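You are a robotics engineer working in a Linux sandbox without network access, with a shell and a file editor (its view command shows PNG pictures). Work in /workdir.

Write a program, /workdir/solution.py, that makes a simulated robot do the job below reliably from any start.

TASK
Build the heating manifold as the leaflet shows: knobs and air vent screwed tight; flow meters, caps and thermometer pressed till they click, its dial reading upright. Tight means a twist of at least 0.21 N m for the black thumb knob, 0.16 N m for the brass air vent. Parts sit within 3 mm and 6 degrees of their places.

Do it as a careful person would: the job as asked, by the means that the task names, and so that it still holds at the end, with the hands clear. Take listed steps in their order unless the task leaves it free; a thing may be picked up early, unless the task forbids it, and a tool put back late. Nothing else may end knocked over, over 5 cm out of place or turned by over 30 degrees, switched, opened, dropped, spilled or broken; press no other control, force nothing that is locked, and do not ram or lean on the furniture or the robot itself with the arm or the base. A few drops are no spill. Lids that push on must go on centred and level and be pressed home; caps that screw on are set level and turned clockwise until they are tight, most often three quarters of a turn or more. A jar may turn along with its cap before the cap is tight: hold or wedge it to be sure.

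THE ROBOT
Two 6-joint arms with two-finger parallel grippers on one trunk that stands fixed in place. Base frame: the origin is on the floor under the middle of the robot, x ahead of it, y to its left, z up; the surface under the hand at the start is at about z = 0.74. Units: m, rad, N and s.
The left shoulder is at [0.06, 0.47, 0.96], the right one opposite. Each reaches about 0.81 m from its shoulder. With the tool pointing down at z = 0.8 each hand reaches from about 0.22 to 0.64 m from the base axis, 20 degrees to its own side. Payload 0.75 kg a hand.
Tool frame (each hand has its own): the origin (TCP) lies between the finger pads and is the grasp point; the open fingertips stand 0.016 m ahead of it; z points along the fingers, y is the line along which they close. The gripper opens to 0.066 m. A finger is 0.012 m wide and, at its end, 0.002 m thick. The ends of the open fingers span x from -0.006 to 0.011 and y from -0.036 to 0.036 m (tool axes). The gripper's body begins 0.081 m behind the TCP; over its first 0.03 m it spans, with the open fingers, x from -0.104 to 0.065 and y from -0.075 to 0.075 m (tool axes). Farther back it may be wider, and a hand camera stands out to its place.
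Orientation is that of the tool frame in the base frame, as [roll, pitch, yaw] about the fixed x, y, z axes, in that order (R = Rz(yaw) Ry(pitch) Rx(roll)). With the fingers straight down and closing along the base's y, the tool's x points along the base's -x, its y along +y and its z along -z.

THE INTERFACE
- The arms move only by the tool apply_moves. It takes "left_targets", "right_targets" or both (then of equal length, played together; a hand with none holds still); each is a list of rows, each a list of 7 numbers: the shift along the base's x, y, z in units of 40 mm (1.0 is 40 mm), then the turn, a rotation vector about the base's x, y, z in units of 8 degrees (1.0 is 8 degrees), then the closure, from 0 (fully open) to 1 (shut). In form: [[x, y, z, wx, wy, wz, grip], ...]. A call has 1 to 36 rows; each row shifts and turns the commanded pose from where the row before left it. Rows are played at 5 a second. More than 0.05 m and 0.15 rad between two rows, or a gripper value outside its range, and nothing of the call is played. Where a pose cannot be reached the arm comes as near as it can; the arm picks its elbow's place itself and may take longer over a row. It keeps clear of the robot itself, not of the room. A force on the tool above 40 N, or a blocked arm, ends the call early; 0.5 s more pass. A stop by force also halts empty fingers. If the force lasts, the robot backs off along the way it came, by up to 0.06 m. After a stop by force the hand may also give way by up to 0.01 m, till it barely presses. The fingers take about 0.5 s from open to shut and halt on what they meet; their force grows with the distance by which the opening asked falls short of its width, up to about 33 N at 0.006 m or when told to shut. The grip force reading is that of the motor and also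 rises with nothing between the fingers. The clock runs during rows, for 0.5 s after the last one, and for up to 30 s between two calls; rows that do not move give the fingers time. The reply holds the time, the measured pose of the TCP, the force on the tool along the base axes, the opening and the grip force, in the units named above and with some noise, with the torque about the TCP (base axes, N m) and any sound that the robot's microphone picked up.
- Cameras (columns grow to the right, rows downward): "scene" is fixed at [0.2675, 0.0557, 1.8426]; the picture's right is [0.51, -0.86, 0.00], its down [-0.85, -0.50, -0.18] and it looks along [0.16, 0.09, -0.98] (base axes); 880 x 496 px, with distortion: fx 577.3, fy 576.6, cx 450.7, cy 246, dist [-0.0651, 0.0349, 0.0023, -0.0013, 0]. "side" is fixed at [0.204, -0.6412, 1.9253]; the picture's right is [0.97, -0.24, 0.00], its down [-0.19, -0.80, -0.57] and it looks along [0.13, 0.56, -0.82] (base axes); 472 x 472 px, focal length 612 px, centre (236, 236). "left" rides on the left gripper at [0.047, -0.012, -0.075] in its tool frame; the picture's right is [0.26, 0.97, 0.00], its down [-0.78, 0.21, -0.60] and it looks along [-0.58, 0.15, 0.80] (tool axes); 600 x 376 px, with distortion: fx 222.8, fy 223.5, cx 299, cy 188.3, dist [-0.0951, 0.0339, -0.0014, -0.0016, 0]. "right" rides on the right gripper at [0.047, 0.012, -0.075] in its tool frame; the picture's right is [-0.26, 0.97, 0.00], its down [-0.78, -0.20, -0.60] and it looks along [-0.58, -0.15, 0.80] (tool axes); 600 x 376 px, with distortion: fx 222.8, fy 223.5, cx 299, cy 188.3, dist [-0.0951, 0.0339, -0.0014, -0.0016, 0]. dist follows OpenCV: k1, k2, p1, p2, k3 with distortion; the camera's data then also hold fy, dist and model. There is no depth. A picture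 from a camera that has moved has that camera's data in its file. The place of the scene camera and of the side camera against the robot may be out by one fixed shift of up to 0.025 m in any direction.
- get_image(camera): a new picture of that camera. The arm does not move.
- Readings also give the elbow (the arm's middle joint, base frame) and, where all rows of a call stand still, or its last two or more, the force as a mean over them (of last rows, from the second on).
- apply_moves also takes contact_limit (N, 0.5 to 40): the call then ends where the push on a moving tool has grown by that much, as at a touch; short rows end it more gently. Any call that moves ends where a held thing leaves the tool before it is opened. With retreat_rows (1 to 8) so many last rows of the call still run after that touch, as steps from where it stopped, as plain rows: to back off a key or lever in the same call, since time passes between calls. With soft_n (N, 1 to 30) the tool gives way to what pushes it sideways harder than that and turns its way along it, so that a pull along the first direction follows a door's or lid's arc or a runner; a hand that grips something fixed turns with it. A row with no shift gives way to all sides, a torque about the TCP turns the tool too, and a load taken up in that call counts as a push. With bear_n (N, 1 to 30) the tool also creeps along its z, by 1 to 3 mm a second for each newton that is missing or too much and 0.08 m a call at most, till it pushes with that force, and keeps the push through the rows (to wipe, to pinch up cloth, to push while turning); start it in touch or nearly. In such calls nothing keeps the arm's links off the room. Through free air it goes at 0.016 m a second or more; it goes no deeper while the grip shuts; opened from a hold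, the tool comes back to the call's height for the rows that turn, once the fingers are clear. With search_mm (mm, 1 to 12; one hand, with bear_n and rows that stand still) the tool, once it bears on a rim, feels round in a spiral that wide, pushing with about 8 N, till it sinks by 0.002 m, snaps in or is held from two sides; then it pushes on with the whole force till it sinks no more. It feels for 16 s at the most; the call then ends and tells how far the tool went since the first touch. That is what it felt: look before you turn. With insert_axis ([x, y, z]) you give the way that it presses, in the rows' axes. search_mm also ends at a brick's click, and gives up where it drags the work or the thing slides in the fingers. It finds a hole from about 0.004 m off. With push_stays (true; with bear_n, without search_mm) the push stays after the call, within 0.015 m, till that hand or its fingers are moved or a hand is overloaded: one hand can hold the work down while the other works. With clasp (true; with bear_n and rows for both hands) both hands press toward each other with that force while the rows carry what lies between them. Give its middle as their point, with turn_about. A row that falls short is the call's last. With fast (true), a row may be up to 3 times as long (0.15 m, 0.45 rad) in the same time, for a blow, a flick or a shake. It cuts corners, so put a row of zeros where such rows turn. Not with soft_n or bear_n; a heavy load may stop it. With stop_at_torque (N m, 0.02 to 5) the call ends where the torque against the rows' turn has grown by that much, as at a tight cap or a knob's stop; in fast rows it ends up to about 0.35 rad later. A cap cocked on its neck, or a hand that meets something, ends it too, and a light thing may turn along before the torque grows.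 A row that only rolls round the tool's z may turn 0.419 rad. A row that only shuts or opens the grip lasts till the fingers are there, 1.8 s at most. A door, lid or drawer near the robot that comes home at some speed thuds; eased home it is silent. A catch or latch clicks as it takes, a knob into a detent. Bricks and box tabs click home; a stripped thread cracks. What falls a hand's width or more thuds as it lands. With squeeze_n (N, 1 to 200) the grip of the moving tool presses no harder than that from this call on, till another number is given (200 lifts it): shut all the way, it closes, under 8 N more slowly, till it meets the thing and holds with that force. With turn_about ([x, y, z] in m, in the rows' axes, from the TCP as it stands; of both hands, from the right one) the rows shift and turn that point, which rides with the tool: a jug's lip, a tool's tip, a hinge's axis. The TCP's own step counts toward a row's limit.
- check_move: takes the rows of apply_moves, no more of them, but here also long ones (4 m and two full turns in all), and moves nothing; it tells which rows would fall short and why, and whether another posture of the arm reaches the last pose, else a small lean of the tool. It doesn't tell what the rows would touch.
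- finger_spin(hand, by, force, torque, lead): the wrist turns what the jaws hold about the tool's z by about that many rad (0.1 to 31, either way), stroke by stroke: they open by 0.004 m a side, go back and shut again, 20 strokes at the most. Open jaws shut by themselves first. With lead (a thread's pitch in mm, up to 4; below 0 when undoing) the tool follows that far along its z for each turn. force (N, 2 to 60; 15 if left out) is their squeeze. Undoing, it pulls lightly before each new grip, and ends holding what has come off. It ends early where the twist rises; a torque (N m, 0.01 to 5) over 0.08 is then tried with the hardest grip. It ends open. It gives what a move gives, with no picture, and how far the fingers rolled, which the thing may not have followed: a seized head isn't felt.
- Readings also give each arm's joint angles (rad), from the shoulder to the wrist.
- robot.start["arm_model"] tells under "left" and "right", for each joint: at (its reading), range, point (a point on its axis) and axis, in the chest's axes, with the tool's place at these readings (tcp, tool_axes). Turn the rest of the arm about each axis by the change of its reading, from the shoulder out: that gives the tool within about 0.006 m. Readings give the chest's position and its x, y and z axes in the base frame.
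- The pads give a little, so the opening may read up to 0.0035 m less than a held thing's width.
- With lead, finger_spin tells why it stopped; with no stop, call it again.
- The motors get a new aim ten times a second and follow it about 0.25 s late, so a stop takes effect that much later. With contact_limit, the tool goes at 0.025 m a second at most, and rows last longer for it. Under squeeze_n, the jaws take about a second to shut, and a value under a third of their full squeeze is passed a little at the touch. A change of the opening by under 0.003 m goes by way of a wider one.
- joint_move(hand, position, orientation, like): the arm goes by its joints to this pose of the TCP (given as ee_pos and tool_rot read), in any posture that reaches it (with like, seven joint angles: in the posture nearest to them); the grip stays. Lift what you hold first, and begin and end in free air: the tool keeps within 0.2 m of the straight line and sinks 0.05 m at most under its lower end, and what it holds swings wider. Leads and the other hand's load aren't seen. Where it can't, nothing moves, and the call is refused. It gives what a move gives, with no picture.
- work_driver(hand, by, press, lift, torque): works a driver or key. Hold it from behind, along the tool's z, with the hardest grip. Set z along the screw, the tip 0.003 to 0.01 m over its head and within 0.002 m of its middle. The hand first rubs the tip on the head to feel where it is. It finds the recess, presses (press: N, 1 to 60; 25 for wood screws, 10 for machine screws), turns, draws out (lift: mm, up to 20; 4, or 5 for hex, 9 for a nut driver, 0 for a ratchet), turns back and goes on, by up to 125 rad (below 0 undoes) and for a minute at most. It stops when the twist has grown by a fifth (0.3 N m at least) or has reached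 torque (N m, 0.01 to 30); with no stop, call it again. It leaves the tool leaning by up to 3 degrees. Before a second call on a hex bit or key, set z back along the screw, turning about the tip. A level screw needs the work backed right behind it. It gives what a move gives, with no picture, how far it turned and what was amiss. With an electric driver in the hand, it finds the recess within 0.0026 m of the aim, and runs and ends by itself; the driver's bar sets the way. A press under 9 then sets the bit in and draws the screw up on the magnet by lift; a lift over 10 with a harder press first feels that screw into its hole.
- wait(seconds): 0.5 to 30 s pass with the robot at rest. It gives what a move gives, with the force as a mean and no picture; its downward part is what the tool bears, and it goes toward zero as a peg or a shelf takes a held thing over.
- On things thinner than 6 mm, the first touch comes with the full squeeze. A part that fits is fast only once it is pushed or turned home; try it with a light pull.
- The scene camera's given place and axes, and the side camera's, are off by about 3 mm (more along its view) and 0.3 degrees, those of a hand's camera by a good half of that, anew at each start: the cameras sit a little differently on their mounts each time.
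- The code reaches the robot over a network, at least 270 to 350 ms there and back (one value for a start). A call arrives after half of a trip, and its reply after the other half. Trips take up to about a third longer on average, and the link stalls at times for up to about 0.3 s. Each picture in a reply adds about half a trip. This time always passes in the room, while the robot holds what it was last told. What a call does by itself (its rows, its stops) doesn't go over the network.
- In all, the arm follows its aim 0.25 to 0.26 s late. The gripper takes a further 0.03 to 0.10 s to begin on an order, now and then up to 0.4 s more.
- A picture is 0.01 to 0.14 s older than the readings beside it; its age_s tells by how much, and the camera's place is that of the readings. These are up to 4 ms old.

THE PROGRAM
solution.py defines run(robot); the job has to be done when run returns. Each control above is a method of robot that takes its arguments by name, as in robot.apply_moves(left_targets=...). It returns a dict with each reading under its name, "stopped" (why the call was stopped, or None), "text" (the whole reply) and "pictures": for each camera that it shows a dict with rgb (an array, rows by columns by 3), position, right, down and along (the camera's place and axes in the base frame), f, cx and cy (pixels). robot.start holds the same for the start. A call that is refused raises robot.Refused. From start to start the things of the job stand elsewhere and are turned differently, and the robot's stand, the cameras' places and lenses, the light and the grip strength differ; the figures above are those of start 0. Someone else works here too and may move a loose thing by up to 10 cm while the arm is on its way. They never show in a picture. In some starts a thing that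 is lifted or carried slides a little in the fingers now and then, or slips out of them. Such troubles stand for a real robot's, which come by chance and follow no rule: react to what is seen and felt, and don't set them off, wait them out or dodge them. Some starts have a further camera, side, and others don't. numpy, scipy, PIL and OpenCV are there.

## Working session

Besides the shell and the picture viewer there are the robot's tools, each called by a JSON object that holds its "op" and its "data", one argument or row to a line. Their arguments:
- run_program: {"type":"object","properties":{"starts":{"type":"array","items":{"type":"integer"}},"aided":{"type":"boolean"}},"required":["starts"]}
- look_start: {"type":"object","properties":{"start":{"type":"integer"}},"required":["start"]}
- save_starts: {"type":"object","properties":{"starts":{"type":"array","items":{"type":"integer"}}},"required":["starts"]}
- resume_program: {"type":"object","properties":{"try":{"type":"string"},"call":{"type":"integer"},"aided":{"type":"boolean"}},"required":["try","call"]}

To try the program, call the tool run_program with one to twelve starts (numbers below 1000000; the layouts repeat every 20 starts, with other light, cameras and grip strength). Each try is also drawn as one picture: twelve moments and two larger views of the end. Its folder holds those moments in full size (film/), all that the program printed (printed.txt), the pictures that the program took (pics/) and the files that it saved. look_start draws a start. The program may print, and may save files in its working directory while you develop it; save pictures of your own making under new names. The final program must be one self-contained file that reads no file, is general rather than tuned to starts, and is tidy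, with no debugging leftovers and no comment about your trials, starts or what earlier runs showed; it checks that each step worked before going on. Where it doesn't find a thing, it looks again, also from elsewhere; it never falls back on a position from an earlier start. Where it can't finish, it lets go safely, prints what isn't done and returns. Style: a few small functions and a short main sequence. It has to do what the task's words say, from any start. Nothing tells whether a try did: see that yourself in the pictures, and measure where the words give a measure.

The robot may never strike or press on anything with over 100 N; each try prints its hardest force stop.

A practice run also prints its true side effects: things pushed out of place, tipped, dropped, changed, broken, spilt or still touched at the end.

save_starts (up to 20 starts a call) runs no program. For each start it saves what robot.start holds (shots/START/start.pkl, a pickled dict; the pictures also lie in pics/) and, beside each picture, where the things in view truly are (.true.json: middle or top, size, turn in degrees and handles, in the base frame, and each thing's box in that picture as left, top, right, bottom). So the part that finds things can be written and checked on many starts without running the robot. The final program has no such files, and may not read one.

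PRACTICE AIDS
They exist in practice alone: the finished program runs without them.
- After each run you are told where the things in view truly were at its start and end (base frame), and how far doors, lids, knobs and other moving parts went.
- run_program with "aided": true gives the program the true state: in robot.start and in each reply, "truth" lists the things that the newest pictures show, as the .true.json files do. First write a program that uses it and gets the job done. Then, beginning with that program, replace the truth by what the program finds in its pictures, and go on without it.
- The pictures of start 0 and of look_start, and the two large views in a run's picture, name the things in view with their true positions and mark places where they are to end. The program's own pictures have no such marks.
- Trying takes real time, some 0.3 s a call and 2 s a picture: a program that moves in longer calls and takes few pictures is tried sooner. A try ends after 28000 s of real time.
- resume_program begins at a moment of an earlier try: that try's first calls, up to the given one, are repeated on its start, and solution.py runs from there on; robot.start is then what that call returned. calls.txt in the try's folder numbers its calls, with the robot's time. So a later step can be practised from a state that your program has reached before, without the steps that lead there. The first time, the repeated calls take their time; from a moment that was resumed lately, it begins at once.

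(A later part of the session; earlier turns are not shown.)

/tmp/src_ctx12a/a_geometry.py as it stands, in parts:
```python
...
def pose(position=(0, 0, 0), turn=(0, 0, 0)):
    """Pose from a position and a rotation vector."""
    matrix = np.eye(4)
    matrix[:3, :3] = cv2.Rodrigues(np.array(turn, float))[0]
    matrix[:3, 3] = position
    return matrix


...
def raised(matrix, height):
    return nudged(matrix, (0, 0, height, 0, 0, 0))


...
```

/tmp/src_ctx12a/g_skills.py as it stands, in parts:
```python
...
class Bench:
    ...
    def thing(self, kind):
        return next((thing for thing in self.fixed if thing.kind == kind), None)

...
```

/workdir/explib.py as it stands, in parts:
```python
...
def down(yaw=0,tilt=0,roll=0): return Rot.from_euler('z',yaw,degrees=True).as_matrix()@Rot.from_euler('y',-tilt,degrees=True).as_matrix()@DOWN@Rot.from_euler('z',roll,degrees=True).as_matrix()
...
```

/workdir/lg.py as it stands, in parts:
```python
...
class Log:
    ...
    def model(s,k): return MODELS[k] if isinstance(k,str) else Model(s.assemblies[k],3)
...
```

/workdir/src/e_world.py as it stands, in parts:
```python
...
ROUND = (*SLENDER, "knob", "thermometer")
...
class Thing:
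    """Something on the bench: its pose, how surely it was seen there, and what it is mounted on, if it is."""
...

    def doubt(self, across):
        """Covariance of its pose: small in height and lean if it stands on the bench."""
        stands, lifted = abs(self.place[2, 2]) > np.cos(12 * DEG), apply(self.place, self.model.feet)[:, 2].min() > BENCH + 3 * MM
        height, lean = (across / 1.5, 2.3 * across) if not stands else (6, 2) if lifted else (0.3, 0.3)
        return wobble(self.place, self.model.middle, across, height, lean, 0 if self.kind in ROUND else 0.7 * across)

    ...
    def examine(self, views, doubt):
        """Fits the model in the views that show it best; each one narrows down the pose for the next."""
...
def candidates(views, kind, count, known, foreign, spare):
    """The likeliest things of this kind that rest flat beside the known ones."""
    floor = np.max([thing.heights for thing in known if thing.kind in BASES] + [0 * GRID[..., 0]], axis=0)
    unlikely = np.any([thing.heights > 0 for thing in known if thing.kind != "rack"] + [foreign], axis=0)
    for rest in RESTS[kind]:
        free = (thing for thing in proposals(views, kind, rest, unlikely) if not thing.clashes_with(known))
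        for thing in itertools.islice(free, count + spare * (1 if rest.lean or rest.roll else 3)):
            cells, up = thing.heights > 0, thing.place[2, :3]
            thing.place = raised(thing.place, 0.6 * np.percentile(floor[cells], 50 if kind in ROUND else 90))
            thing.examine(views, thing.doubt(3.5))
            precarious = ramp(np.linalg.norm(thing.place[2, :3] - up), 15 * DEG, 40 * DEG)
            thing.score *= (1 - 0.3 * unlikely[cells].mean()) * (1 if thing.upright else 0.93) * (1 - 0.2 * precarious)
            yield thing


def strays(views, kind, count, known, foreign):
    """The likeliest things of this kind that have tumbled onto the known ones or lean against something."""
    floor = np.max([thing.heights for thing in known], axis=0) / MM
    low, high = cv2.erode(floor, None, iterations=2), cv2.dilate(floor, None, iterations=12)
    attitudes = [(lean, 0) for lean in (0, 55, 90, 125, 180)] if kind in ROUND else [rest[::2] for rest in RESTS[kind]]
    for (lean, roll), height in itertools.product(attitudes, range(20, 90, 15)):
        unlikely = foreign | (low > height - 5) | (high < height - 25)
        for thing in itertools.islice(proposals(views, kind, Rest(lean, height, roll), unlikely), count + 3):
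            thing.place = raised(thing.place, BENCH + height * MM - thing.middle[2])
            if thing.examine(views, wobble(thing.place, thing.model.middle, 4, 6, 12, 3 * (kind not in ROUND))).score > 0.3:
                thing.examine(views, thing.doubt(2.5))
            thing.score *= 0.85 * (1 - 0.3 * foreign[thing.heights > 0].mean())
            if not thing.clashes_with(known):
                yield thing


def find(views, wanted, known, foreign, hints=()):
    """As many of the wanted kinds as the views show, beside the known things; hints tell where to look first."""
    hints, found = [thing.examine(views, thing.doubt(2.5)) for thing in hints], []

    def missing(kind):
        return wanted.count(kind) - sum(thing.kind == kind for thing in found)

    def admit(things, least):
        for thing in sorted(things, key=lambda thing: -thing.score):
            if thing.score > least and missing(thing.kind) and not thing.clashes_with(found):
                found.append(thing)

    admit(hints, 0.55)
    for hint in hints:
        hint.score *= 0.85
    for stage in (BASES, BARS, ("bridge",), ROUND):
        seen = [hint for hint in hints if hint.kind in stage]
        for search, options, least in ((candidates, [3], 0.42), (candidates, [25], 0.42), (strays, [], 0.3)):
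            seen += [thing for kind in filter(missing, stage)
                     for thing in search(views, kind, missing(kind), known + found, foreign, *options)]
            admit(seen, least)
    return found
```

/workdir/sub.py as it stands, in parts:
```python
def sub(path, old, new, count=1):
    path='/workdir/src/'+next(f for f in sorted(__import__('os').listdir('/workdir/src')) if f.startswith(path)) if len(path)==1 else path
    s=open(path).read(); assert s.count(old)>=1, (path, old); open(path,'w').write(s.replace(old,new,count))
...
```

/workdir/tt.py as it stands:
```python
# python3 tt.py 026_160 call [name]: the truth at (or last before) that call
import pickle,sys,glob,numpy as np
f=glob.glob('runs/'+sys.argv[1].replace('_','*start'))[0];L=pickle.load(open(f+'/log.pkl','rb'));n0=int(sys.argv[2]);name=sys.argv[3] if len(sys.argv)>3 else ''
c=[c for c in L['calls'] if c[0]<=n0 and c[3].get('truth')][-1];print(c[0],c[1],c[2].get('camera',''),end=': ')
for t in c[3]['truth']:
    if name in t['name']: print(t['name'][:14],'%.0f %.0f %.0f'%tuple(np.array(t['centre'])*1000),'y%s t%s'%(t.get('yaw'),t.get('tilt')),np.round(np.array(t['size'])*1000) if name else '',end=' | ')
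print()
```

```bash
cd /workdir && cat src/f_plan.py src/h_main.py
```

```text
# ---------------------------------------------------------------- planning

# The leaflet's steps: the part, what it goes on and where (mm), and three heights above that place: where the
# part first meets its mate, where it has surely entered, and where it rests before it is pressed or screwed home.
Step = collections.namedtuple("Step", "kind base seat mouth within rest")
STEPS = [*(Step(kind, "plate", (x, 0, SADDLE_TOP), 12, 3.5, -2) for kind, x in zip(BARS, (SLOT, -SLOT))),
         *(Step("bridge", "plate", (0, y, 47), 22, 12.5, -1) for y in (SADDLE, -SADDLE)),
         *(Step("knob", "plate", (0, y, 62), 14, 10, 4) for y in (SADDLE, -SADDLE)),
         Step("vent", "supply bar", (0, PORTS[4], 32), 12, 8.5, 3),
         *(Step("flow meter", "supply bar", (0, y, 31), 13, 8, 1) for y in PORTS[3::-1]),
         *(Step("insert", "return bar", (0, y, 31), 13, 7.5, 2) for y in PORTS[3::-1]),
         *(Step("cap", "return bar", (0, y, 30.5), 30, 18, 1) for y in PORTS[3::-1]),
         Step("thermometer", "return bar", (0, PORTS[4], 31), 13, 8, 1)]
TORQUES = {"knob": 0.28, "vent": 0.22}
CLICKING = ("flow meter", "cap", "thermometer")

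# The ways to hold each part: where the pads go (mm), the opening there, the fingers' tilts, how far they
# stay back, their headings and their sideways leans. A makeshift hold only serves to shift or turn a part.
Hold = collections.namedtuple("Hold", "point width tilts back headings leans makeshift", defaults=(0, (0,), (0,), False))
ANY, UPRIGHT = range(0, 360, 10), (-10, 0, 10, 18, 25, 31, 36, 41, 45, 49)
STEEP, ACROSS = (-56, -50, -44, 44, 50, 56, 62), (-115, -90, -65, 65, 90, 115)
FROM_BELOW = (-143, -137, -131, -125, 137, 143, 149, 165, 180)


def makeshift(tilts, *stations):
    """Holds on a part that has fallen over, each at a height along its axis and with an opening."""
    return [Hold((0, 0, height), width, tilts, back, makeshift=True) for height, width, back in stations]


def endwise(length):
    """The hold from end to end, for a part that has rolled against something."""
    return Hold((0, 0, length / 2), length, (0,), 4, leans=(-90, 90), makeshift=True)


HOLDS = {
    **dict.fromkeys(BARS, [Hold((0, 0, 42), 21, UPRIGHT[:9], headings=range(0, 360, 30))]),
    "bridge": [Hold((0, 0, 13.5), 20, UPRIGHT), Hold((0, 0, 19.5), 20, UPRIGHT[:8:2], makeshift=True),
               *(Hold((x, 0, 13.5), 20, UPRIGHT[1:8:2], makeshift=True) for x in (-38, -22, 22, 38)),
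               Hold((0, 0, 15), 20, (0, 18), leans=(-20, -10, 10, 20), makeshift=True), *makeshift(FROM_BELOW, (7.5, 20, 4)),
               Hold((0, 0, 11), 8, (-41, -36, -31, 0, 36, 41, 45, 49), 4, leans=(90,), makeshift=True)],
    "knob": [Hold((0, 0, 16), 29, UPRIGHT), Hold((0, 0, 12), 29, STEEP, 4.5), Hold((0, 0, 20), 29, UPRIGHT, makeshift=True),
             *makeshift(ACROSS, (12, 29, 3)), *makeshift(FROM_BELOW, (9, 29, 4)), endwise(18)],
    "vent": [Hold((0, 0, 48), 29, UPRIGHT), Hold((0, 0, 44), 29, STEEP, 4.5), *makeshift(FROM_BELOW, (32, 29, 4.5)),
             *makeshift(ACROSS, (33, 29, 3), (33, 28, 11), (14, 18, 3), (6, 10, 4))],
    "flow meter": [Hold((0, 0, 29), 19, UPRIGHT), Hold((0, 0, 46), 15, UPRIGHT), Hold((0, 0, 46), 15, STEEP, 4.5),
                   *makeshift(ACROSS, (22, 19, 4), (42, 15, 5)), endwise(58)],
    "insert": [Hold((0, 0, 25), 18, UPRIGHT), Hold((0, 0, 18), 18, STEEP, 4.5), *makeshift(ACROSS, (17, 18, 4.5)),
               *makeshift(FROM_BELOW, (14, 18, 4)), endwise(27)],
    "cap": [Hold((0, 0, 28), 28, UPRIGHT), Hold((0, 0, 33), 28, UPRIGHT[7:]), Hold((0, 0, 25), 28, STEEP, 4.5),
            *makeshift(ACROSS, (18, 28, 3)), *makeshift(FROM_BELOW, (16, 28, 4.5), (7, 28, 2)), endwise(35)],
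    "thermometer": [Hold((0, 0, 29), 35, UPRIGHT, headings=range(0, 360, 15))],
    "fallen thermometer": [*makeshift(UPRIGHT + STEEP + ACROSS, (27, 35, 4)), *makeshift(FROM_BELOW, (24.5, 35, 4), (12, 13, 3))],
}
PAD, GAP = np.array([3.5, 0, 8]) * MM, 10
JOINT_LIMITS = np.array([(-1.5, -1.6, 0.42, -2.4, 0.18, -2.98), (1.7, 1.2, 2.9, 2.4, 2.12, 2.98)])
MARGINS, CROWDING = (0, 1, 2, 5), np.array([np.inf, 4, 1.2, 0.3, 0])

Move = collections.namedtuple("Move", "cost thing router arm grip width direct")


def grasp(point, heading, tilt, back=0, lean=0):
    """The tool's pose with the pads at a point (mm), or so far back from it, tilted towards the heading."""
    tool = np.eye(4)
    tool[:3, :3] = about(2, heading * DEG) @ about(0, lean * DEG) @ about(1, np.pi - tilt * DEG)
    tool[:3, 3] = np.array(point) * MM - tool[:3, :3] @ (PAD + (0, 0, back * MM))
    return tool


def turns(angles):
    return np.array([pose(turn=(0, 0, angle * DEG)) for angle in angles])


def symmetries(kind):
    return turns((0, 180) if kind == "bridge" else (0,) if kind in (*BARS, "thermometer") else ANY)


@functools.lru_cache(None)
def grips(kind):
    """Tool poses in the part's frame, a row for each way and a column for each symmetry; each row's opening and makeshift."""
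    rows = [(symmetries(kind) @ grasp(hold.point, heading, tilt, hold.back, lean), hold.width, hold.makeshift)
            for hold in HOLDS[kind] for heading, tilt, lean in itertools.product(hold.headings, hold.tilts, hold.leans)]
    return tuple(np.array(column) for column in zip(*rows))


@functools.lru_cache(None)
def hand_points(width, opening):
    """Points on the hand as it shuts from the opening to the width; its body is taken a little large."""
    def sheet(half_width, *profile):
        line = np.vstack([np.linspace(a, b, int(np.hypot(*np.subtract(a, b)) / 12) + 2) for a, b in zip(profile, profile[1:])])
        return [(x, y, z) for x, z in line for y in np.linspace(-half_width, half_width, half_width // 7 + 2)]

    body = (sheet(31, (69, -113), (69, -64), (30, -64)) + sheet(79, (36, -125), (36, -77), (-36, -77), (-36, -125))
            + sheet(36, (-36, -77), (-110, -77), (-110, -164)) + sheet(40, (44, -125), (44, -235)))
    fingers = Model(finger_model(opening, True).solids, 9)
    tips = finger_model(width).corners
    return np.float32(np.vstack([np.array(body) * MM, fingers.points, np.unique(fingers.corners, axis=0), tips[tips[:, 2] > -5 * MM]]))


class Ground:
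    """How high things stand over each cell, widened by each of the margins."""

    def __init__(self, heights):
        self.heights = heights
        discs = [cv2.getStructuringElement(cv2.MORPH_ELLIPSE, (2 * cells + 1,) * 2) for cells in MARGINS]
        self.widened = np.dstack([cv2.dilate(heights, disc) for disc in discs]) + np.float32(BENCH)

    def crowding(self, poses, points):
        """For each pose, the cost of how near the points that ride with it come to things; a light touch costs more."""
        points = apply_each(np.float32(poses), np.float32(points))
        column, row = np.moveaxis(np.clip(on_grid(points) + 0.5, 0, np.array(GRID.shape[1::-1]) - 1).astype(int), -1, 0)
        clearance = (points[..., 2:] - self.widened[row, column]).min(1)
        return np.minimum(CROWDING[(clearance > 2 * MM).sum(1)], 3 + CROWDING[(clearance > -1.5 * MM).sum(1)])


def strain(arm, tools):
    """How awkward each pose is for the arm: infinite where it cannot take it."""
    joints = arm.joints_for(tools)
    _, _, elbow, twist, pitch, roll = np.moveaxis(joints, -1, 0)
    room = np.minimum(joints - JOINT_LIMITS[0], JOINT_LIMITS[1] - joints).min(-1)
    cost = np.interp(elbow, (0.42, 0.6, 0.8, 1.1), (3, 2.5, 1.3, 0)) + np.interp(pitch, (0.2, 0.45), (1.2, 0)) + 0.5 * twist ** 2
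    cost += np.interp(room, (0, 0.12), (2.5, 0)) + 0.06 * roll ** 2 + 3 * (1 + tools[..., 2, 2]) + 20 * tools[..., 2, 1] ** 2
    return np.where((room > 0) & (tools[..., 2, 2] < -0.42) & (np.abs(tools[..., 2, 1]) < 0.37), cost, np.inf)


def burden(arm, tools):
    """How hard it is to carry a bar over each pose: that takes a bent elbow and all the shoulder has."""
    joints = arm.joints_for(pose((0, 0, 0.1)) @ tools)
    load = np.abs(arm.loads(joints, BAR_WEIGHT)[..., 1]) - SHOULDER_STRENGTH
    return np.interp(joints[..., 2], (0.55, 0.75, 0.95), (20, 4, 0)) + np.interp(load, (1, 2, 3.3), (0, 2, 15))


def effort(arm, tools, width, ground, gap=GAP):
    """The cost of bringing the hand straight down to each pose and shutting it there; more where that went wrong before."""
    above = tools.copy()
    above[:, 2, 3] += 0.05
    cost = (strain(arm, tools) + strain(arm, above)) / 2
    for mishap in arm.mishaps:
        alike = (tools[:, :3, :3] * mishap[:3, :3]).sum((1, 2)) - 3
        cost += 2.5 * np.exp(3 * alike - np.sum(np.square((tools[:, :2, 3] - mishap[:2, 3]) / 0.025), axis=1))
    possible = np.isfinite(cost)
    cost[possible] += ground.crowding(tools[possible], hand_points(width, width + gap))
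    return cost


class Router:
    """Finds how to move a part to its goal: at once, or by way of a free spot on the bench."""

    def __init__(self, bench, thing, goal, ignoring=()):
        self.bench, self.thing, self.goal = bench, thing, goal
        self.kind = "fallen thermometer" if thing.kind == "thermometer" and not thing.upright else thing.kind
        self.ground = bench.ground([thing, *ignoring], Thing(thing.kind, goal))

    def effort(self, arm, tools, width):
        return effort(arm, tools, width, self.ground) + (burden(arm, tools) if self.kind in BARS else 0)

    def efforts(self, place):
        """The cost of each grip at this place: by arm, way and symmetry."""
        tools, widths, makeshifts = grips(self.kind)
        costs = np.full((len(self.bench.arms),) + tools.shape[:2], np.inf)
        tools = place @ tools
        for (index, arm), width in itertools.product(enumerate(self.bench.arms), set(widths)):
            some = (widths == width)[:, None] & (tools[..., 2, 2] < -0.42) & (np.abs(tools[..., 2, 1]) < 0.37)
            costs[index, some] = self.effort(arm, tools[some], width)
        costs[:, makeshifts] += np.inf if place is self.goal else 1
        return costs

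    def lifts(self, place):
        """Like efforts, but a bar also costs where it is too heavy for the shoulder, most of all if that would have to rise."""
        costs = self.efforts(place)
        for index, arm in enumerate(self.bench.arms if self.kind in BARS else ()):
            here, there = (arm.joints_for(end @ grips(self.kind)[0]) for end in (place, self.goal))
            excess = np.abs(arm.loads(here, BAR_WEIGHT)[..., 1]) - SHOULDER_STRENGTH
            costs[index] += np.interp(excess, (-1.2, -0.2, 0.5, 2.2), (0, 1.5, 15, 30), right=np.inf) * np.where(there[..., 1] > here[..., 1], 0.3, 1)
        return costs

    def hindrance(self, direct):
        """The cost of the best grip where the part rests and, if it is to go there, of the best one at its goal."""
        return self.efforts(self.thing.place).min() + (self.efforts(self.goal).min() if direct and self.thing.upright else 0)

    def attitudes(self):
        """How the part may be put down, the best first: upright or, if it has fallen over, halfway there or still as it lies.

        Each is the lean at which it is let go, the lean at which it comes to rest, and its roll.
        """
        yield 0, 0, 0
        if not self.thing.upright and self.kind not in BARS:
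            rise = self.thing.place[2, 2]
            lies = min(RESTS[self.thing.kind], key=lambda rest: abs(resting(self.thing.model, rest.lean, 0, rest.roll)[2, 2] - rise))
            if lies.lean == 180:
                yield (88, 0, 0) if self.kind == "bridge" else (100, 90, 0)
            yield lies.lean, lies.lean, lies.roll

    def spots(self, attitude):
        """Roomy spots on the bench for the part in this attitude, each with its cost."""
        home = apply(self.bench.plate.place, (-0.16, 0, 0))
        room = cv2.distanceTransform(np.uint8((self.ground.heights == 0) & ~self.bench.foreign), cv2.DIST_L2, 5) * CELL
        centres = level(0)[::2, ::2].reshape(-1, 3)
        centres = centres[centres[:, 0] > home[0] - 0.06]
        feet = centres[:, None] + apply(attitude, self.thing.model.points[::5])
        column, row = np.moveaxis(np.clip(on_grid(feet), 0, np.array(room.shape[::-1]) - 1).astype(int), -1, 0)
        clearance = room[row, column].min(1)
        ample = 0.02 if self.kind in BARS else 0.085 if self.kind == "bridge" and abs(attitude[2, 2]) < 0.5 else 0.045
        costs = 60 * np.maximum(ample - clearance, 0) + np.where(clearance > 8 * MM, 3 * np.linalg.norm(centres - home, axis=1), np.inf)
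        for visit in [self.thing.place, *self.bench.visits]:
            alike = np.trace(visit[:3, :3].T @ attitude[:3, :3]) > 2.8 or self.kind in ROUND and abs(visit[2, 2] * attitude[2, 2]) > 0.9
            costs += 3 * alike * (np.linalg.norm(centres - apply(visit, self.thing.model.middle), axis=1) < 0.05)
        for _ in range(8):
            centre = centres[costs.argmin()]
            if np.isfinite(costs.min()):
                yield pose(centre), costs.min()
            costs[np.linalg.norm(centres - centre, axis=1) < 0.07] = np.inf

    def stops(self):
        """Poses in which the part may be put down, each with the cost of the rest of its way."""
        stops, exits = [], self.efforts(self.goal).min(2)
        for lean, final, roll in self.attitudes():
            exits = np.min([exits] + [self.efforts(place).min(2) + cost for place, cost in stops], axis=0)
            limit = 16 + min((cost for _, cost in stops), default=0)
            for yaw in range(0, 360, 30 if len(symmetries(self.kind)) < 3 or lean % 180 else 360):
                attitude, settled = (resting(self.thing.model, angle, yaw * DEG, roll) for angle in (lean, final))
                stops += [(spot @ attitude, cost + (4 if lean or roll else 2) + min((self.lifts(spot @ settled).min(2) + exits).min(), limit))
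                          for spot, cost in self.spots(attitude)]
        return stops

    def best(self, arrival, direct, enough=6.5):
        """The cheapest destination, given a function that tells the costs of the ways to arrive at one."""
        costs, place = arrival(self.goal) if direct else np.array([np.inf]), self.goal
        for stop, rest in sorted(self.stops, key=lambda stop: stop[1]) if costs.min() > enough else ():
            if rest < costs.min():
                costs, place = min((costs, place), (arrival(stop) + rest, stop), key=lambda route: route[0].min())
        return costs.min(), np.unravel_index(costs.argmin(), costs.shape), place

    def move(self, direct=True):
        """The next move of the part from where it rests."""
        first = self.lifts(self.thing.place)
        if np.isinf(first.min()):
            return Move(np.inf, self.thing, self, None, None, None, direct)
        cost, way, place = self.best(lambda place: first.min(2) + self.efforts(place).min(2), direct)
        tools, widths, _ = grips(self.kind)
        arm, row = way if np.isfinite(cost) else (0, 0)
        return Move(cost, self.thing, self, self.bench.arms[arm], tools[row, first[arm, row].argmin()], widths[row],
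                    place is self.goal)

    def drop_off(self, arm, direct):
        """Where to take the part as it sits in the hand, and how turned."""
        choices, grip = symmetries(self.kind), inverse(arm.held)
        cost, way, place = self.best(lambda place: self.effort(arm, place @ choices @ grip, arm.move.width), direct, 12)
        if np.isinf(cost):
            raise Trouble(f"nowhere to put the {self.thing.kind}")
        return place, choices[way]


def shut_in(bench, index):
    """The loose parts that no hand could take any more once this step is done."""
    step, later = STEPS[index], [step.kind for step in STEPS[index + 1:]]
    for thing in bench.loose:
        if thing.kind in later and np.linalg.norm(thing.middle - bench.goal(step)[:3, 3]) < 0.25:
            router = Router(bench, thing, bench.goal(step), bench.loose)
            now = router.efforts(thing.place).min()
            router.ground = Ground(np.maximum(router.ground.heights, Thing(step.kind, router.goal).heights))
            if router.efforts(thing.place).min() > max(now + 1, 4.5):
                yield thing


def next_move(bench, index):
    """What to move next for this step: its own part, or one that is in the way or would be shut in."""
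    step = STEPS[index]
    goal = raised(bench.goal(step), max(step.rest, 0) * MM)

    def aside(thing):
        its_step = next(later for later in STEPS[index:] if later.kind == thing.kind)
        return Router(bench, thing, bench.goal(its_step)).move(direct=False)

    def hindering(move):
        own = move is moves[0]
        hindrance, ends = move.router.hindrance(own), [move.thing.middle] + [goal[:3, 3]] * own
        near = sorted((thing for thing in bench.loose if thing is not move.thing and hindrance > 5),
                      key=lambda thing: np.linalg.norm(thing.middle - ends, axis=1).min())[:5]

        def helps(things):
            return Router(bench, move.thing, goal, things).hindrance(own) < hindrance - 2.5
        return [thing for thing in near if helps([thing])] or (near[:2] if np.isinf(hindrance) and helps(near) else [])

    endangered = list(shut_in(bench, index))
    own = [thing for thing in bench.loose if thing.kind == step.kind]
    if not own:
        raise Trouble(f"no {step.kind} in sight")
    moves = [min((Router(bench, thing, goal).move() for thing in [thing for thing in own if thing in endangered] or own),
                 key=lambda move: move.cost)]
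    ways = [Thing(step.kind, raised(place, height * MM)) for place in (moves[0].thing.place, goal) for height in range(0, 60, 12)]
    obstacles = [thing for thing in bench.loose if thing in endangered or any(thing.clashes(way) for way in ways)]
    for _ in range(3):
        obstacles = [thing for thing in obstacles + hindering(moves[-1]) if all(thing is not move.thing for move in moves)]
        if not obstacles:
            break
        moves, obstacles = moves + [min(map(aside, obstacles), key=lambda move: move.cost)], []
    moves = [move for move in moves if np.isfinite(move.cost)]
    if not moves:
        raise Trouble(f"no way to take the {step.kind}")
    return moves[-1]


def best_stroke(bench, thing):
    """The arm, the fingers' tilt and heading, and the angle that turn this screw the farthest at one stroke."""
    (point, width, tilts, *_), options = HOLDS[thing.kind][0], []
    ground, headings = bench.ground([thing]), np.arange(-200, 201, 10)
    for arm, tilt in itertools.product(bench.arms, tilts[1:]):
        tools = np.array([grasp(thing.place[:3, 3] / MM + point, heading, tilt) for heading in headings])
        costs = effort(arm, tools, width, ground, 14)
        for first, last in itertools.combinations(range(len(headings)), 2):
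            if 3 <= last - first <= 18:
                options.append((costs[first:last + 1].max() + 30 / (last - first), arm, tilt, headings[last], 10 * (last - first)))
    cost, *stroke = min(options, key=lambda option: option[0])
    if np.isinf(cost):
        raise Trouble(f"no room to turn the {thing.kind}")
    return stroke


# ---------------------------------------------------------------- the job

MOVES_PER_TRY, TRIES_PER_STEP = 8, 8


def mount(bench, arm, step, turn):
    """Puts the held part in its place; a click tells that it is home."""
    thing, width = arm.move.thing, arm.move.width
    insert(bench, arm, step, turn)
    arm.move, thing.place = None, raised(bench.goal(step), max(step.rest, 0) * MM) @ turn
    if thing.kind in CLICKING:
        bench.count_in(thing, step)
    let_go(arm, roomy_gap(bench.ground([thing], thing), arm.tool, width))


def bring(bench, index):
    """Moves parts till the step's own is in its place; returns that part and the arm that brought it."""
    for _ in range(MOVES_PER_TRY):
        move = next_move(bench, index)
        pick(bench, move)
        place, turn = move.router.drop_off(move.arm, move.direct)
        if place is move.router.goal:
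            mount(bench, move.arm, STEPS[index], turn)
            return move.thing, move.arm
        set_down(bench, move.arm, place @ turn)
        if not move.thing.upright:
            bench.survey(index)
    raise Trouble("the parts keep getting in the way")


def do_step(bench, index):
    step = STEPS[index]
    if step.kind in TORQUES:
        begun = [thing for thing in bench.loose if thing.kind == step.kind and thing.upright
                 and np.linalg.norm(difference(thing.place, bench.goal(step))[:3] * (2, 2, 1)) < 9 * MM]
        thing = begun[0] if begun else bring(bench, index)[0]
        arm = screw(bench, thing)
    else:
        thing, arm = bring(bench, index)
    if step.kind not in CLICKING:
        check_seat(bench, arm, thing, step)


def free_hands(bench):
    """Stands on the bench what a hand still holds, and takes both hands clear."""
    for arm in bench.arms:
        for _ in range(2):
            with contextlib.suppress(Trouble, bench.robot.Refused):
                if arm.holds:
                    place, turn = arm.move.router.drop_off(arm, direct=False)
                    set_down(bench, arm, place @ turn)
        with contextlib.suppress(Trouble, bench.robot.Refused):
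            if arm.holds:
                put_down_here(arm)
        for _ in range(2):
            with contextlib.suppress(Trouble, bench.robot.Refused):
                if not arm.gap:
                    let_go(arm, min(arm.opening + GAP, FULL_OPENING))
                park(arm)


def see_through(bench, index):
    """Does a step and tells whether it worked. After trouble it looks over the whole bench again and tries anew."""
    bench.visits = []
    for attempt in range(TRIES_PER_STEP):
        try:
            if attempt or not index:
                bench.survey(index)
            do_step(bench, index)
        except (Trouble, bench.robot.Refused) as trouble:
            print(f"Step {index + 1}, {STEPS[index].kind}: {trouble}")
            for arm in bench.arms:
                arm.mishaps.append(arm.tool)
            free_hands(bench)
        if sum(bool(thing.base) for thing in bench.fixed) > index:
            return True
    return False


def run(robot):
    bench = Bench(robot)
    for index in range(len(STEPS)):
        if not see_through(bench, index):
            print("Not done:", ", ".join(step.kind for step in STEPS[index:]))
            return
    free_hands(bench)
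    print("The manifold is built.")
```

```bash
cd /workdir && sed -n 20,90p src/g_skills.py; cat t_rec.py; cat exp.py; cat mk.sh
```

```text
def travel(arm, goal, ground, load=()):
    """Rises, swings over at the lowest height that clears everything, and comes down on the goal."""
    start, routes = arm.tool, []
    points = np.vstack([hand_points(20, round(arm.opening)), hand_points(20, round(arm.gap)), *load])
    for rise in np.arange(0.025, 0.2, 0.02):
        up, over = (within_reach(arm, raised(tool, max(goal[2, 3] + rise - tool[2, 3], 0))) for tool in (start, goal))
        middle = swing(arm.joints_for(up), arm.joints_for(over))
        sagged = pose((0, 0, -0.02)) @ arm.tool_at(middle)
        routes.append((min(ground.crowding(sagged, points).max(), 9), up, middle, over))
    _, up, middle, over = min(routes[::-1 if routes[-1][0] == 9 else 1], key=lambda route: route[0])
    arm.follow(np.r_[arm.joints_for(straight(start, up)), middle[:1], middle, middle[-1:], arm.joints_for(straight(over, goal))])
    if np.linalg.norm(arm.tool[:3, 3] - goal[:3, 3]) > 0.06:
        raise Trouble(f"the {arm.name} hand fell short")


def park(arm):
    """Takes the arm out of the other's way and out of the scene camera's sight."""
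    goal = grasp((10, -arm.side * 230, 1000), arm.side * 101, 0)
    if np.linalg.norm(arm.tool[:3, 3] - goal[:3, 3]) > 0.08:
        travel(arm, goal, OPEN_AIR)


class Bench:
    """What stands where, in the frame of the scene camera."""

    def __init__(self, robot):
        self.robot, self.arms = robot, [Arm(robot, name) for name in TOURS]
        self.plate, self.fixed, self.loose, self.camera_lift = None, [], [], 0.0
        self.visits, self.glimpses = [], []
        self.asides = itertools.cycle([(0, 0), (10, 40), (10, -40), (35, 0)])

    def thing(self, kind):
        return next((thing for thing in self.fixed if thing.kind == kind), None)

    def goal(self, step):
        base = self.thing(step.base)
        place = base.place if base else self.goal(next(other for other in STEPS if other.kind == step.base))
        return place @ pose(np.array(step.seat) * MM)

    def count_in(self, thing, step, offset=(0,) * 6):
        """Takes the part as mounted."""
        thing.place, thing.base = nudged(self.goal(step), offset), self.thing(step.base)
        self.loose.remove(thing)
        self.fixed.append(thing)

    def ground(self, without=(), covered_by=None):
        """The heights of all things but these; what a part will cover once it is in place does not count."""
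        heights = np.max([self.scenery] + [thing.heights for thing in self.fixed + self.loose if thing not in without], axis=0)
        if covered_by:
            heights = np.where(covered_by.heights > 0, np.minimum(heights, covered_by.place[2, 3] - BENCH), heights)
        return Ground(np.float32(heights))

    def assembly(self, base):
        """One model of the base and all that is mounted on it."""
        parts = [thing for thing in self.fixed if thing is base or thing.base is base]
        return Model([(colour, *(apply(inverse(base.place) @ thing.place, ring * MM) / MM for ring in rings))
                      for thing in parts for colour, *rings in thing.model.solids], 3)

    def in_view(self, view, base=None, *but):
        """The view, aware of the mounted things that may hide something."""
        view.occluders += [(thing.model, thing.place) for thing in self.fixed
                           if thing.base and thing.base is not base and thing not in (base, *but)]
        return view

    def overview(self):
        """A picture from above with both arms out of the way. The first one also places the plate."""
        for arm in self.arms:
            park(arm)
        picture = self.robot.get_image(camera="scene")["pictures"]["scene"]
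# python3 t_rec.py RUN:call ... : re-run find on a logged survey, then plan the next move
exec(open('rs.py').read())
for a in A:
    run,n=a.split(':');L=Log(run);n=int(n);t=time.process_time();s=survey_at(L,n);b=bench_at(L,n);F=refind(L,n);b.loose=[f for f in F if f.kind!='rack']
    print(a,'%d/%d %.0fs'%(len(F),len(s['wanted']),time.process_time()-t),*[name(f) for f in F if not f.upright or f.score<.42],end=' ')
    try:
        m=next_move(b,len(STEPS)-len([w for w in s['wanted'] if w!='rack']));T=m.thing.place@m.grip
        print('-> cost %.1f'%m.cost,name(m.thing),m.arm.name,'w',m.width,'tilt %.0f'%np.degrees(np.arccos(-T[2,2])),'direct',m.direct,'first %.1f'%m.router.lifts(m.thing.place).min())
    except Trouble as e: print('->',e)

def attempt(bench,f,*a):
    try: f(*a);return True
    except (Trouble,bench.robot.Refused) as e:
        say('FAILED',e);free_hands(bench);return False
def led(arm,aims):
    tools=arm.chain(np.array([arm.joints,*aims]))[0]
    arm.play_rows([difference(b,a) for a,b in zip(tools,tools[1:])])
def m_press(arm,place):
    arm.ease();arm.creep(raised(place,difference(arm.tool@arm.held,place)[2])@inverse(arm.held),arm.held[:3,3],0.005)
    q=arm.joints;g=arm.give(q);led(arm,[q-g*f for f in (3,6,9,12,12,12,12,8,4,0)])
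def m_spiral(arm,place,force=3.5):
    arm.ease();q,tool=arm.joints,arm.tool;c=difference(place,tool@arm.held)[:2];g=arm.give(q);k=np.arange(1,37)
    z=np.interp(k,(0,3,32,35),(0,1.2,4.5,0))*MM*np.exp(2j*np.pi*k/8)+complex(*c)*np.minimum(k/3,1);f=np.interp(k,(0,3,33,36),(0,force,force,0))
    led(arm,[arm.with_shoulder(arm.joints_for(pose((w.real,w.imag,0))@tool),q[1])-g*n for w,n in zip(z,f)])
def m_search(arm,place):
    arm.ease()
    try: arm.play_rows([np.zeros(6)]*5,bear_n=3,insert_axis=[0,0,-1],search_mm=4)
    except Trouble as e: print('   stop:',str(e)[25:90])
def trials(bench,index,count,seed):
    step=STEPS[index];rng=np.random.default_rng(seed)
    for _ in range(4):
        move=next_move(bench,index);pick(bench,move);arm=move.arm;place,turn=move.router.drop_off(arm,move.direct)
        if place is move.router.goal: break
        set_down(bench,arm,place@turn)
    else: return
    carry(bench,arm,raised(bench.goal(step)@turn,(step.mouth+40)*MM));methods=itertools.cycle(np.roll([m_press,m_spiral,m_search],seed))
    for t in range(count):
        a=rng.uniform(0,2*np.pi);shift=1.6*np.array([np.cos(a),np.sin(a)]);true=offer(bench,arm,step,turn);place=nudged(true,np.r_[shift,0,0,0,0]*MM)
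        arm.settle(raised(place,(step.mouth+7)*MM)@inverse(arm.held),arm.held[:3,3],upward=3.5,tries=3)
        lower(arm,place,step.mouth+2);h=lower(arm,place,step.mouth-7);out=['T',step.kind,arm.name[0],'tilt%.0f'%np.degrees(np.arccos(-arm.tool[2,2])),'n%d'%bench.robot.n,'h %.1f'%h]
        if h<step.mouth-2.5: h=lower(arm,place,step.rest);out+=['h %.1f'%h]
        if h>step.within-1.5:
            m=next(methods);m(arm,place);out+=[m.__name__,st(difference(arm.tool@arm.held,true)),'f%.0f'%arm.push]
            h=difference(arm.tool@arm.held,place)[2]/MM
            if h<step.mouth-2.5: h=lower(arm,nudged(place,difference(arm.tool@arm.held,place)*(1,1,0,0,0,0)),step.rest)
            out+=['-> %.1f'%h]
        out+=['at',st(difference(arm.tool@arm.held,true)),'w%.1f'%arm.opening]
        if arm.push>TOUCH: arm.ease()
        arm.slide(within_reach(arm,raised(arm.tool,0.05)),0.012,still=2);was=arm.held;check_hold(arm,1,0.7)
        print(*out,'held',st(difference(arm.tool@arm.held,arm.tool@was)),flush=True)
    place,turn=move.router.drop_off(arm,False);set_down(bench,arm,place@turn)
def wiggles(robot,n):
    bench=Bench(robot)
    for i in range(3): see_through(bench,i)
    for index,count in ((4,8),(6,10),(11+n%4,12)):
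        if not attempt(bench,trials,bench,index,count,n+index): bench.survey(3)
    free_hands(bench)
def MAIN(robot):
    import re
    n=int(re.search(r'start(\d+)',os.getcwd()).group(1))
    return wiggles(robot,n) if n>=1000 else _run(robot)
#!/bin/sh
# mk.sh final | dev | exp
cd /workdir
case "$1" in
 final) cat src/[a-h]_*.py > solution.py;;
 dev) cat src/[a-h]_*.py devwrap.py > solution.py;;
 exp) cat src/[a-h]_*.py devwrap.py exp.py > solution.py;;
esac
python3 -c "import ast;ast.parse(open('solution.py').read())"
```

```bash
cd /workdir && cp -r src /tmp/src_ctx13a && python3 - <<'EOF'
exec(open('sub.py').read())
sub('e','''    admit(hints, 0.55)
    for hint in hints:
        hint.score *= 0.85
''','''    admit(hints, 0.55)
    hints += [hint.overturned().examine(views, hint.doubt(2.5)) for hint in hints if hint.kind == "bridge" and hint not in found]
''')
sub('e','''            cells, up = thing.heights > 0, thing.place[2, :3]
            thing.place = raised(thing.place, 0.6 * np.percentile(floor[cells], 50 if kind in ROUND else 90))
''','''            up = thing.place[2, :3]
            thing.place = raised(thing.place, 0.6 * np.percentile(floor[thing.heights > 0], 50 if kind in ROUND else 90))
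''')
sub('e','''            thing.score *= (1 - 0.3 * unlikely[cells].mean()) * (1''','''            thing.score *= (1 - 0.3 * thing.share_of(unlikely)) * (1''')
sub('e','''(1 - 0.3 * foreign[thing.heights > 0].mean())''','''(1 - 0.3 * thing.share_of(foreign))''')
sub('e','''    def doubt(self, across):''','''    def share_of(self, cells):
        """How much of it lies over these cells."""
        covered = self.heights > 0
        return (cells & covered).sum() / max(covered.sum(), 1)

    def overturned(self):
        """The same thing upside down."""
        return Thing(self.kind, self.place @ pose(self.model.middle, (np.pi, 0, 0)) @ pose(-self.model.middle))

    def doubt(self, across):''')
EOF
sh mk.sh dev; cat rs.py; grep -n "bridge" src/b_models.py; (python3 t_rec.py 031_1115:209 030_219:292 030_219:191 > /tmp/a1.txt 2>&1 &  python3 t_rec.py 030_233:704 031_1102:266 > /tmp/a2.txt 2>&1; wait; cat /tmp/a1.txt /tmp/a2.txt)
```

```text
# rebuild a Bench, or the arguments of find, from a logged survey
import sys;A=sys.argv[1:];sys.argv=sys.argv[:1]
exec(open('/workdir/lg.py').read().split("if __name__")[0])
cv2.setNumThreads(1);np.set_printoptions(precision=2,suppress=True,linewidth=200)
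class Fk: pass
def survey_at(L,n): return [s for s in L.surveys if s['n']<=n][-1]
def known_of(s):
    K=[]
    for k,p,base in s['known']:
        t=Thing(k,p);t.base=next((o for o in K if o.kind==base),None);K.append(t)
    return K
def bench_at(L,n):
    s=survey_at(L,n);r=Fk();r.start=dict(L.start,pictures={h:L.pic((0,h)) for h in ('left','right')});b=Bench(r)
    for a,e in zip(b.arms,s['errors']): a.errors=e
    b.fixed=known_of(s)+[Thing(k,p) for k,p,_ in s['found'] if k=='rack'];b.plate=b.fixed[0];b.loose=[Thing(k,p) for k,p,_ in s['found'] if k!='rack'];b.foreign=s['foreign'];b.scenery=s['scenery'];return b
def views_of(L,s):
    C={c[0]:c[3] for c in L.calls};V=[]
    for no,cam,occ in s['views']:
        w=[r[no[1]+'_gripper_width'] for n,r in C.items() if n<=no[0] and no[1]+'_gripper_width' in r][-1:] or [.066]
        V.append(View(L.pic(no),cam,[(MODELS[k] if k!='f' else finger_model(round(w[0]*1000),True),p) for k,p in occ]))
    return V
def refind(L,n,hints=True):
    s=survey_at(L,n);return find(views_of(L,s),s['wanted'],known_of(s),s['foreign'],[Thing(k,p) for k,p in s['hints']] if hints else ())
def name(t): return '%s(%.0f %.0f %.0f l%.0f)%.2f'%(t.kind[:6],*t.middle*1000,np.degrees(np.arccos(np.clip(t.place[2,2],-1,1))),t.score)
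70:    "bridge": Model([block(GREY, (-58, 58), (-10, 10), (7, 15)), block(GREY, (53, 58), (-10, 10), (0, 7)),
031_1115:209 18/18 111s bridge(524 218 804 l21)0.43 flow m(257 312 769 l0)0.38 -> cost 3.1 bridge(524 218 804 l21)0.43 left w 20 tilt 23 direct True first 1.1
030_219:292 18/18 20s bridge(532 263 802 l179)0.43 -> cost 9.4 bridge(532 263 802 l179)0.43 left w 20 tilt 38 direct False first 1.0
030_219:191 18/18 20s bridge(364 -120 748 l180)0.63 -> cost 4.7 bridge(578 -58 748 l0)0.88 right w 20 tilt 36 direct False first 1.5
030_233:704 14/14 64s vent(521 -2 798 l121)0.41 -> cost 10.7 vent(521 -2 798 l121)0.41 left w 28 tilt 32 direct False first 2.7
031_1102:266 18/18 18s -> cost 0.1 bridge(486 160 801 l4)0.46 left w 20 tilt 4 direct True first 0.1
```

```bash
cd /workdir && python3 tt.py 031_1115 209 bridge; python3 tt.py 031_1102 266 bridge; python3 tt.py 030_219 292 bridge; ./ll 031 1115 150 215 170 | cut -c1-200 | tail -60; cat t_re.py
```

```text
209 apply_moves : clamp bridge 288 -189 747 y13.0 t0 [ 20. 116.  15.] | clamp bridge 527 221 800 y90.0 t1 [ 20. 116.  15.] | 
266 apply_moves : clamp bridge 249 -180 747 y10.0 t0 [ 20. 116.  15.] | clamp bridge 477 171 800 y90.0 t1 [ 20. 116.  15.] | 
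292 apply_moves : clamp bridge 573 -48 747 y100.0 t0 [ 20. 116.  15.] | clamp bridge 526 272 801 y-90.0 t180 [ 20. 116.  15.] | 
162 settle L (524.2 218.8 836.9|0 -0.4 y179.6) -> True [0.5 -0.4 1.1|0.3 0.3 0.1]
163 lower L (522 218.7 786.5|-0.4 -0.1 y179.8) 24 -> 24.07 [-0.3 0.2 24.1|-0.2 -0.2 -0.1]w19.7 F[0 0 3]
164 lower L (522 218.7 786.5|-0.4 -0.1 y179.8) 15 -> 16.26 [-0.3 -0.8 16.3|-0.2 -0.1 -0.3]w19.7 F[0 0 4]
165 lower L (522 218.7 786.5|-0.4 -0.1 y179.8) -1 -> 4.746 [1.3 -0.9 4.7|-0.2 -0.8 0]w19.7 F[-2 1 11]
167 let_go L 44 -> 
167 check_seat L bridge(523.2 218.3 787 y179.7) bridge@(0, 122, 47)
168 fit#97 assembly 0.43/0.30 [-0.9 0.5 -0.5|0.1 -0.3 0.1]
168 fit#98 bridge 0.53/0.91 [-1.1 -0.9 5.8|-0.4 0.4 -0.2]
170 fit#99 assembly 0.45/0.37 [-1 0.5 0|0.1 -0.3 -0.1]
170 fit#100 bridge 0.52/0.98 [0.5 -0.7 4.5|0 1.1 -0.1]
172 fit#101 assembly 0.46/0.45 [-0.8 0.5 0.1|0.1 -0.3 -0.1]
172 fit#102 bridge 0.54/0.99 [0.4 -0.9 4.7|0 1 0]
173 TROUBLE in check_seat : the bridge does not sit in its place
173 free_hands 
174 travel L (9.3 226.6 1008 y79) -> [-3.5 2.4 -10.5|0.7 -1.1 -0.1]
174 survey 2
176 travel R (390.8 -9 918.6|9.6 11.4 y-130) -> [0.6 0.3 12.5|0.9 -0.6 -0.2]
177 fit#103 assembly 0.66/0.91 [0.3 -0.3 1.1|0.1 -0.1 0]
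178 travel R (450.1 -48.7 918.6|1.3 14.9 y-95) -> [1.4 0.3 2.9|-0.4 -0.9 0.1]
179 fit#104 assembly 0.68/0.96 [-0.5 0.2 -0.6|0.1 0 0]
180 travel R (573 -116 916.3|20 0 y180) -> [2.7 2.3 0.4|2.1 -0.1 0]
181 fit#105 assembly 0.69/0.04 [-0.1 -0.3 -0.1|-0.1 0 0]
182 travel R (460 -309.4 918.7|0 20 y-90) -> [-2.8 -0.6 -10.2|-1 -2 0]
183 fit#106 assembly 0.63/1.00 [-3.4 1.6 -2.3|-0.1 0.3 0.2]
184 travel R (417.6 -205.8 917.3|5 -8.6 y-60) -> [-0.1 0.3 2.2|-0.4 -0.6 -0.8]
185 fit#107 assembly 0.64/0.29 [0.2 1.3 -0.2|0.1 0.1 -0.2]
186 travel R (260 -205.2 917.3|0 -10 y-90) -> [-0.7 1.2 -5.4|1 0.7 0.2]
187 fit#108 assembly 0.69/0.42 [0.7 1.1 1|0.1 -0.2 0.1]
188 travel R (224.8 -60 917.3|-10 0 y180) -> [-1.5 2.1 6.5|2.3 0.5 0.4]
189 fit#109 assembly 0.74/0.37 [1.4 1.4 2.5|0.1 -0.3 0.2]
190 travel R (9.3 -226.6 1008 y-79) -> [-3.4 -1.7 -5.7|0.5 -1.3 -0.4]
191 travel L (391 259.2 918.6|11.4 -9.6 y140) -> [0.8 -0.2 3.3|0.1 -0.3 0.2]
192 fit#110 assembly 0.40/0.80 [0.1 -0.3 1.7|0 -0.2 -0.1]
193 travel L (480 269.4 918.7|0 -20 y90) -> [0 0.4 2.6|0.5 -1 -0.3]
194 fit#111 assembly 0.39/1.00 [0.7 0.7 1|-0.2 0 0.3]
195 travel L (540.5 139.7 918.7|17.2 -9.8 y150) -> [-0.8 -0.4 3.2|-1.8 -0.1 0.1]
196 fit#112 assembly 0.47/0.59 [0.4 0 -1.1|0 -0.2 0.1]
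197 travel L (544.2 392.4 917.3|-8.6 -5 y-150) -> [0.7 2.8 -1.7|-1 -0.1 -0.2]
198 fit#113 assembly 0.54/0.04 [-1.7 -0.5 0.2|-0.1 0.2 -0.1]
199 travel L (502.4 444.2 917.3|-5 -8.6 y-120) -> [-1.3 0 -3|-0.7 0.1 0.1]
200 fit#114 assembly 0.00/0.00 [0 0 0|0 0 0]
201 travel L (542.4 441.4 918.3|4.3 2.5 y-150) -> [0.2 0.3 0.1|1.1 -0.2 0]
202 fit#115 assembly 0.00/0.00 [0 0 0|0 0 0]
203 travel L (304.2 387.6 917.3|-8.6 5 y150) -> [-1 0 -8.5|0.8 0.3 0]
204 fit#116 assembly 0.37/0.55 [-1.3 -1.3 1.1|-0.1 -0.1 -0.2]
205 travel L (262.8 390 918.3|5 0 y180) -> [1.1 -0.4 -1.2|-0.2 0.3 -0.4]
206 fit#117 assembly 0.00/0.00 [0 0 0|0 0 0]
207 travel L (222.8 290 918.3|5 0 y180) -> [-1.6 0 0.8|-0.2 -0.1 0.3]
208 fit#118 assembly 0.41/0.33 [-0.3 -1 0.8|0 -0.1 -0.1]
209 travel L (9.3 226.6 1008 y79) -> [0.2 0.9 -1.3|-0.2 -0.2 -0.6]
209 found 18 of 18, cpu 69
209 bridge(702.9 -101.4 760.1|70.8 3.8 y93.7) 0.45
209 -> cpu71
209 do_step 2
209 next_move 2 -> Move(5.6 bridge(282.9 -191.2 740|-0.2 -0.1 y102.6) L tilt36 w20 own)
209 pick Move(5.6 bridge(282.9 -191.2 740|-0.2 -0.1 y102.6) L tilt36 w20 own)
209 approach L bridge(282.9 -191.2 740|-0.2 -0.1 y102.6) (1.9 0 22|-36 0 y0) 30
210 travel L (282.4 -189.5 817|7.5 -34.9 y102.4) -> [2.9 -5.2 20.3|-1.1 -0.3 0.4]
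211 fit#119 bridge 0.75/0.80 [1.4 2.4 -0.9|0 -0.3 0.2]
214 fit#120 bridge 0.65/0.91 [0.8 -1.8 -1.4|-0.3 -0.4 -0.2]
# python3 t_re.py 026_160:1030 ... : re-run find on a logged survey; shows what is not upright and the rivals
exec(open('rs.py').read())
LOG=[];_c=candidates
def candidates(*a):
    for t in _c(*a): LOG.append(t);yield t
for a in A:
    run,n=a.split(':');L=Log(run);LOG.clear();t=time.time();s=survey_at(L,int(n.strip('f')));F=refind(L,int(n.strip('f')),'f' not in n);R=sorted([f for f in LOG if f not in F and f.score],key=lambda f:-f.score);M=[]
    for o in F:
        r=[f for f in R if f.kind!='rack' and o.kind!='rack' and f.clashes(o) and (f.kind!=o.kind or abs(f.place[2,2]-o.place[2,2])>.3)]
        if r: M.append((o.score-r[0].score,name(o)+' vs '+name(r[0])))
    print(a,'%d/%d %.0fs'%(len(F),len(s['wanted']),time.time()-t),'odd:',*[name(f) for f in F if not f.upright],'| rivals:',*[m[1] for m in sorted(M)[:3]],'| false:',*[name(f) for f in R if f.kind!='rack' and not any(f.clashes(o) for o in F if o.kind!='rack')][:2],flush=True)
```

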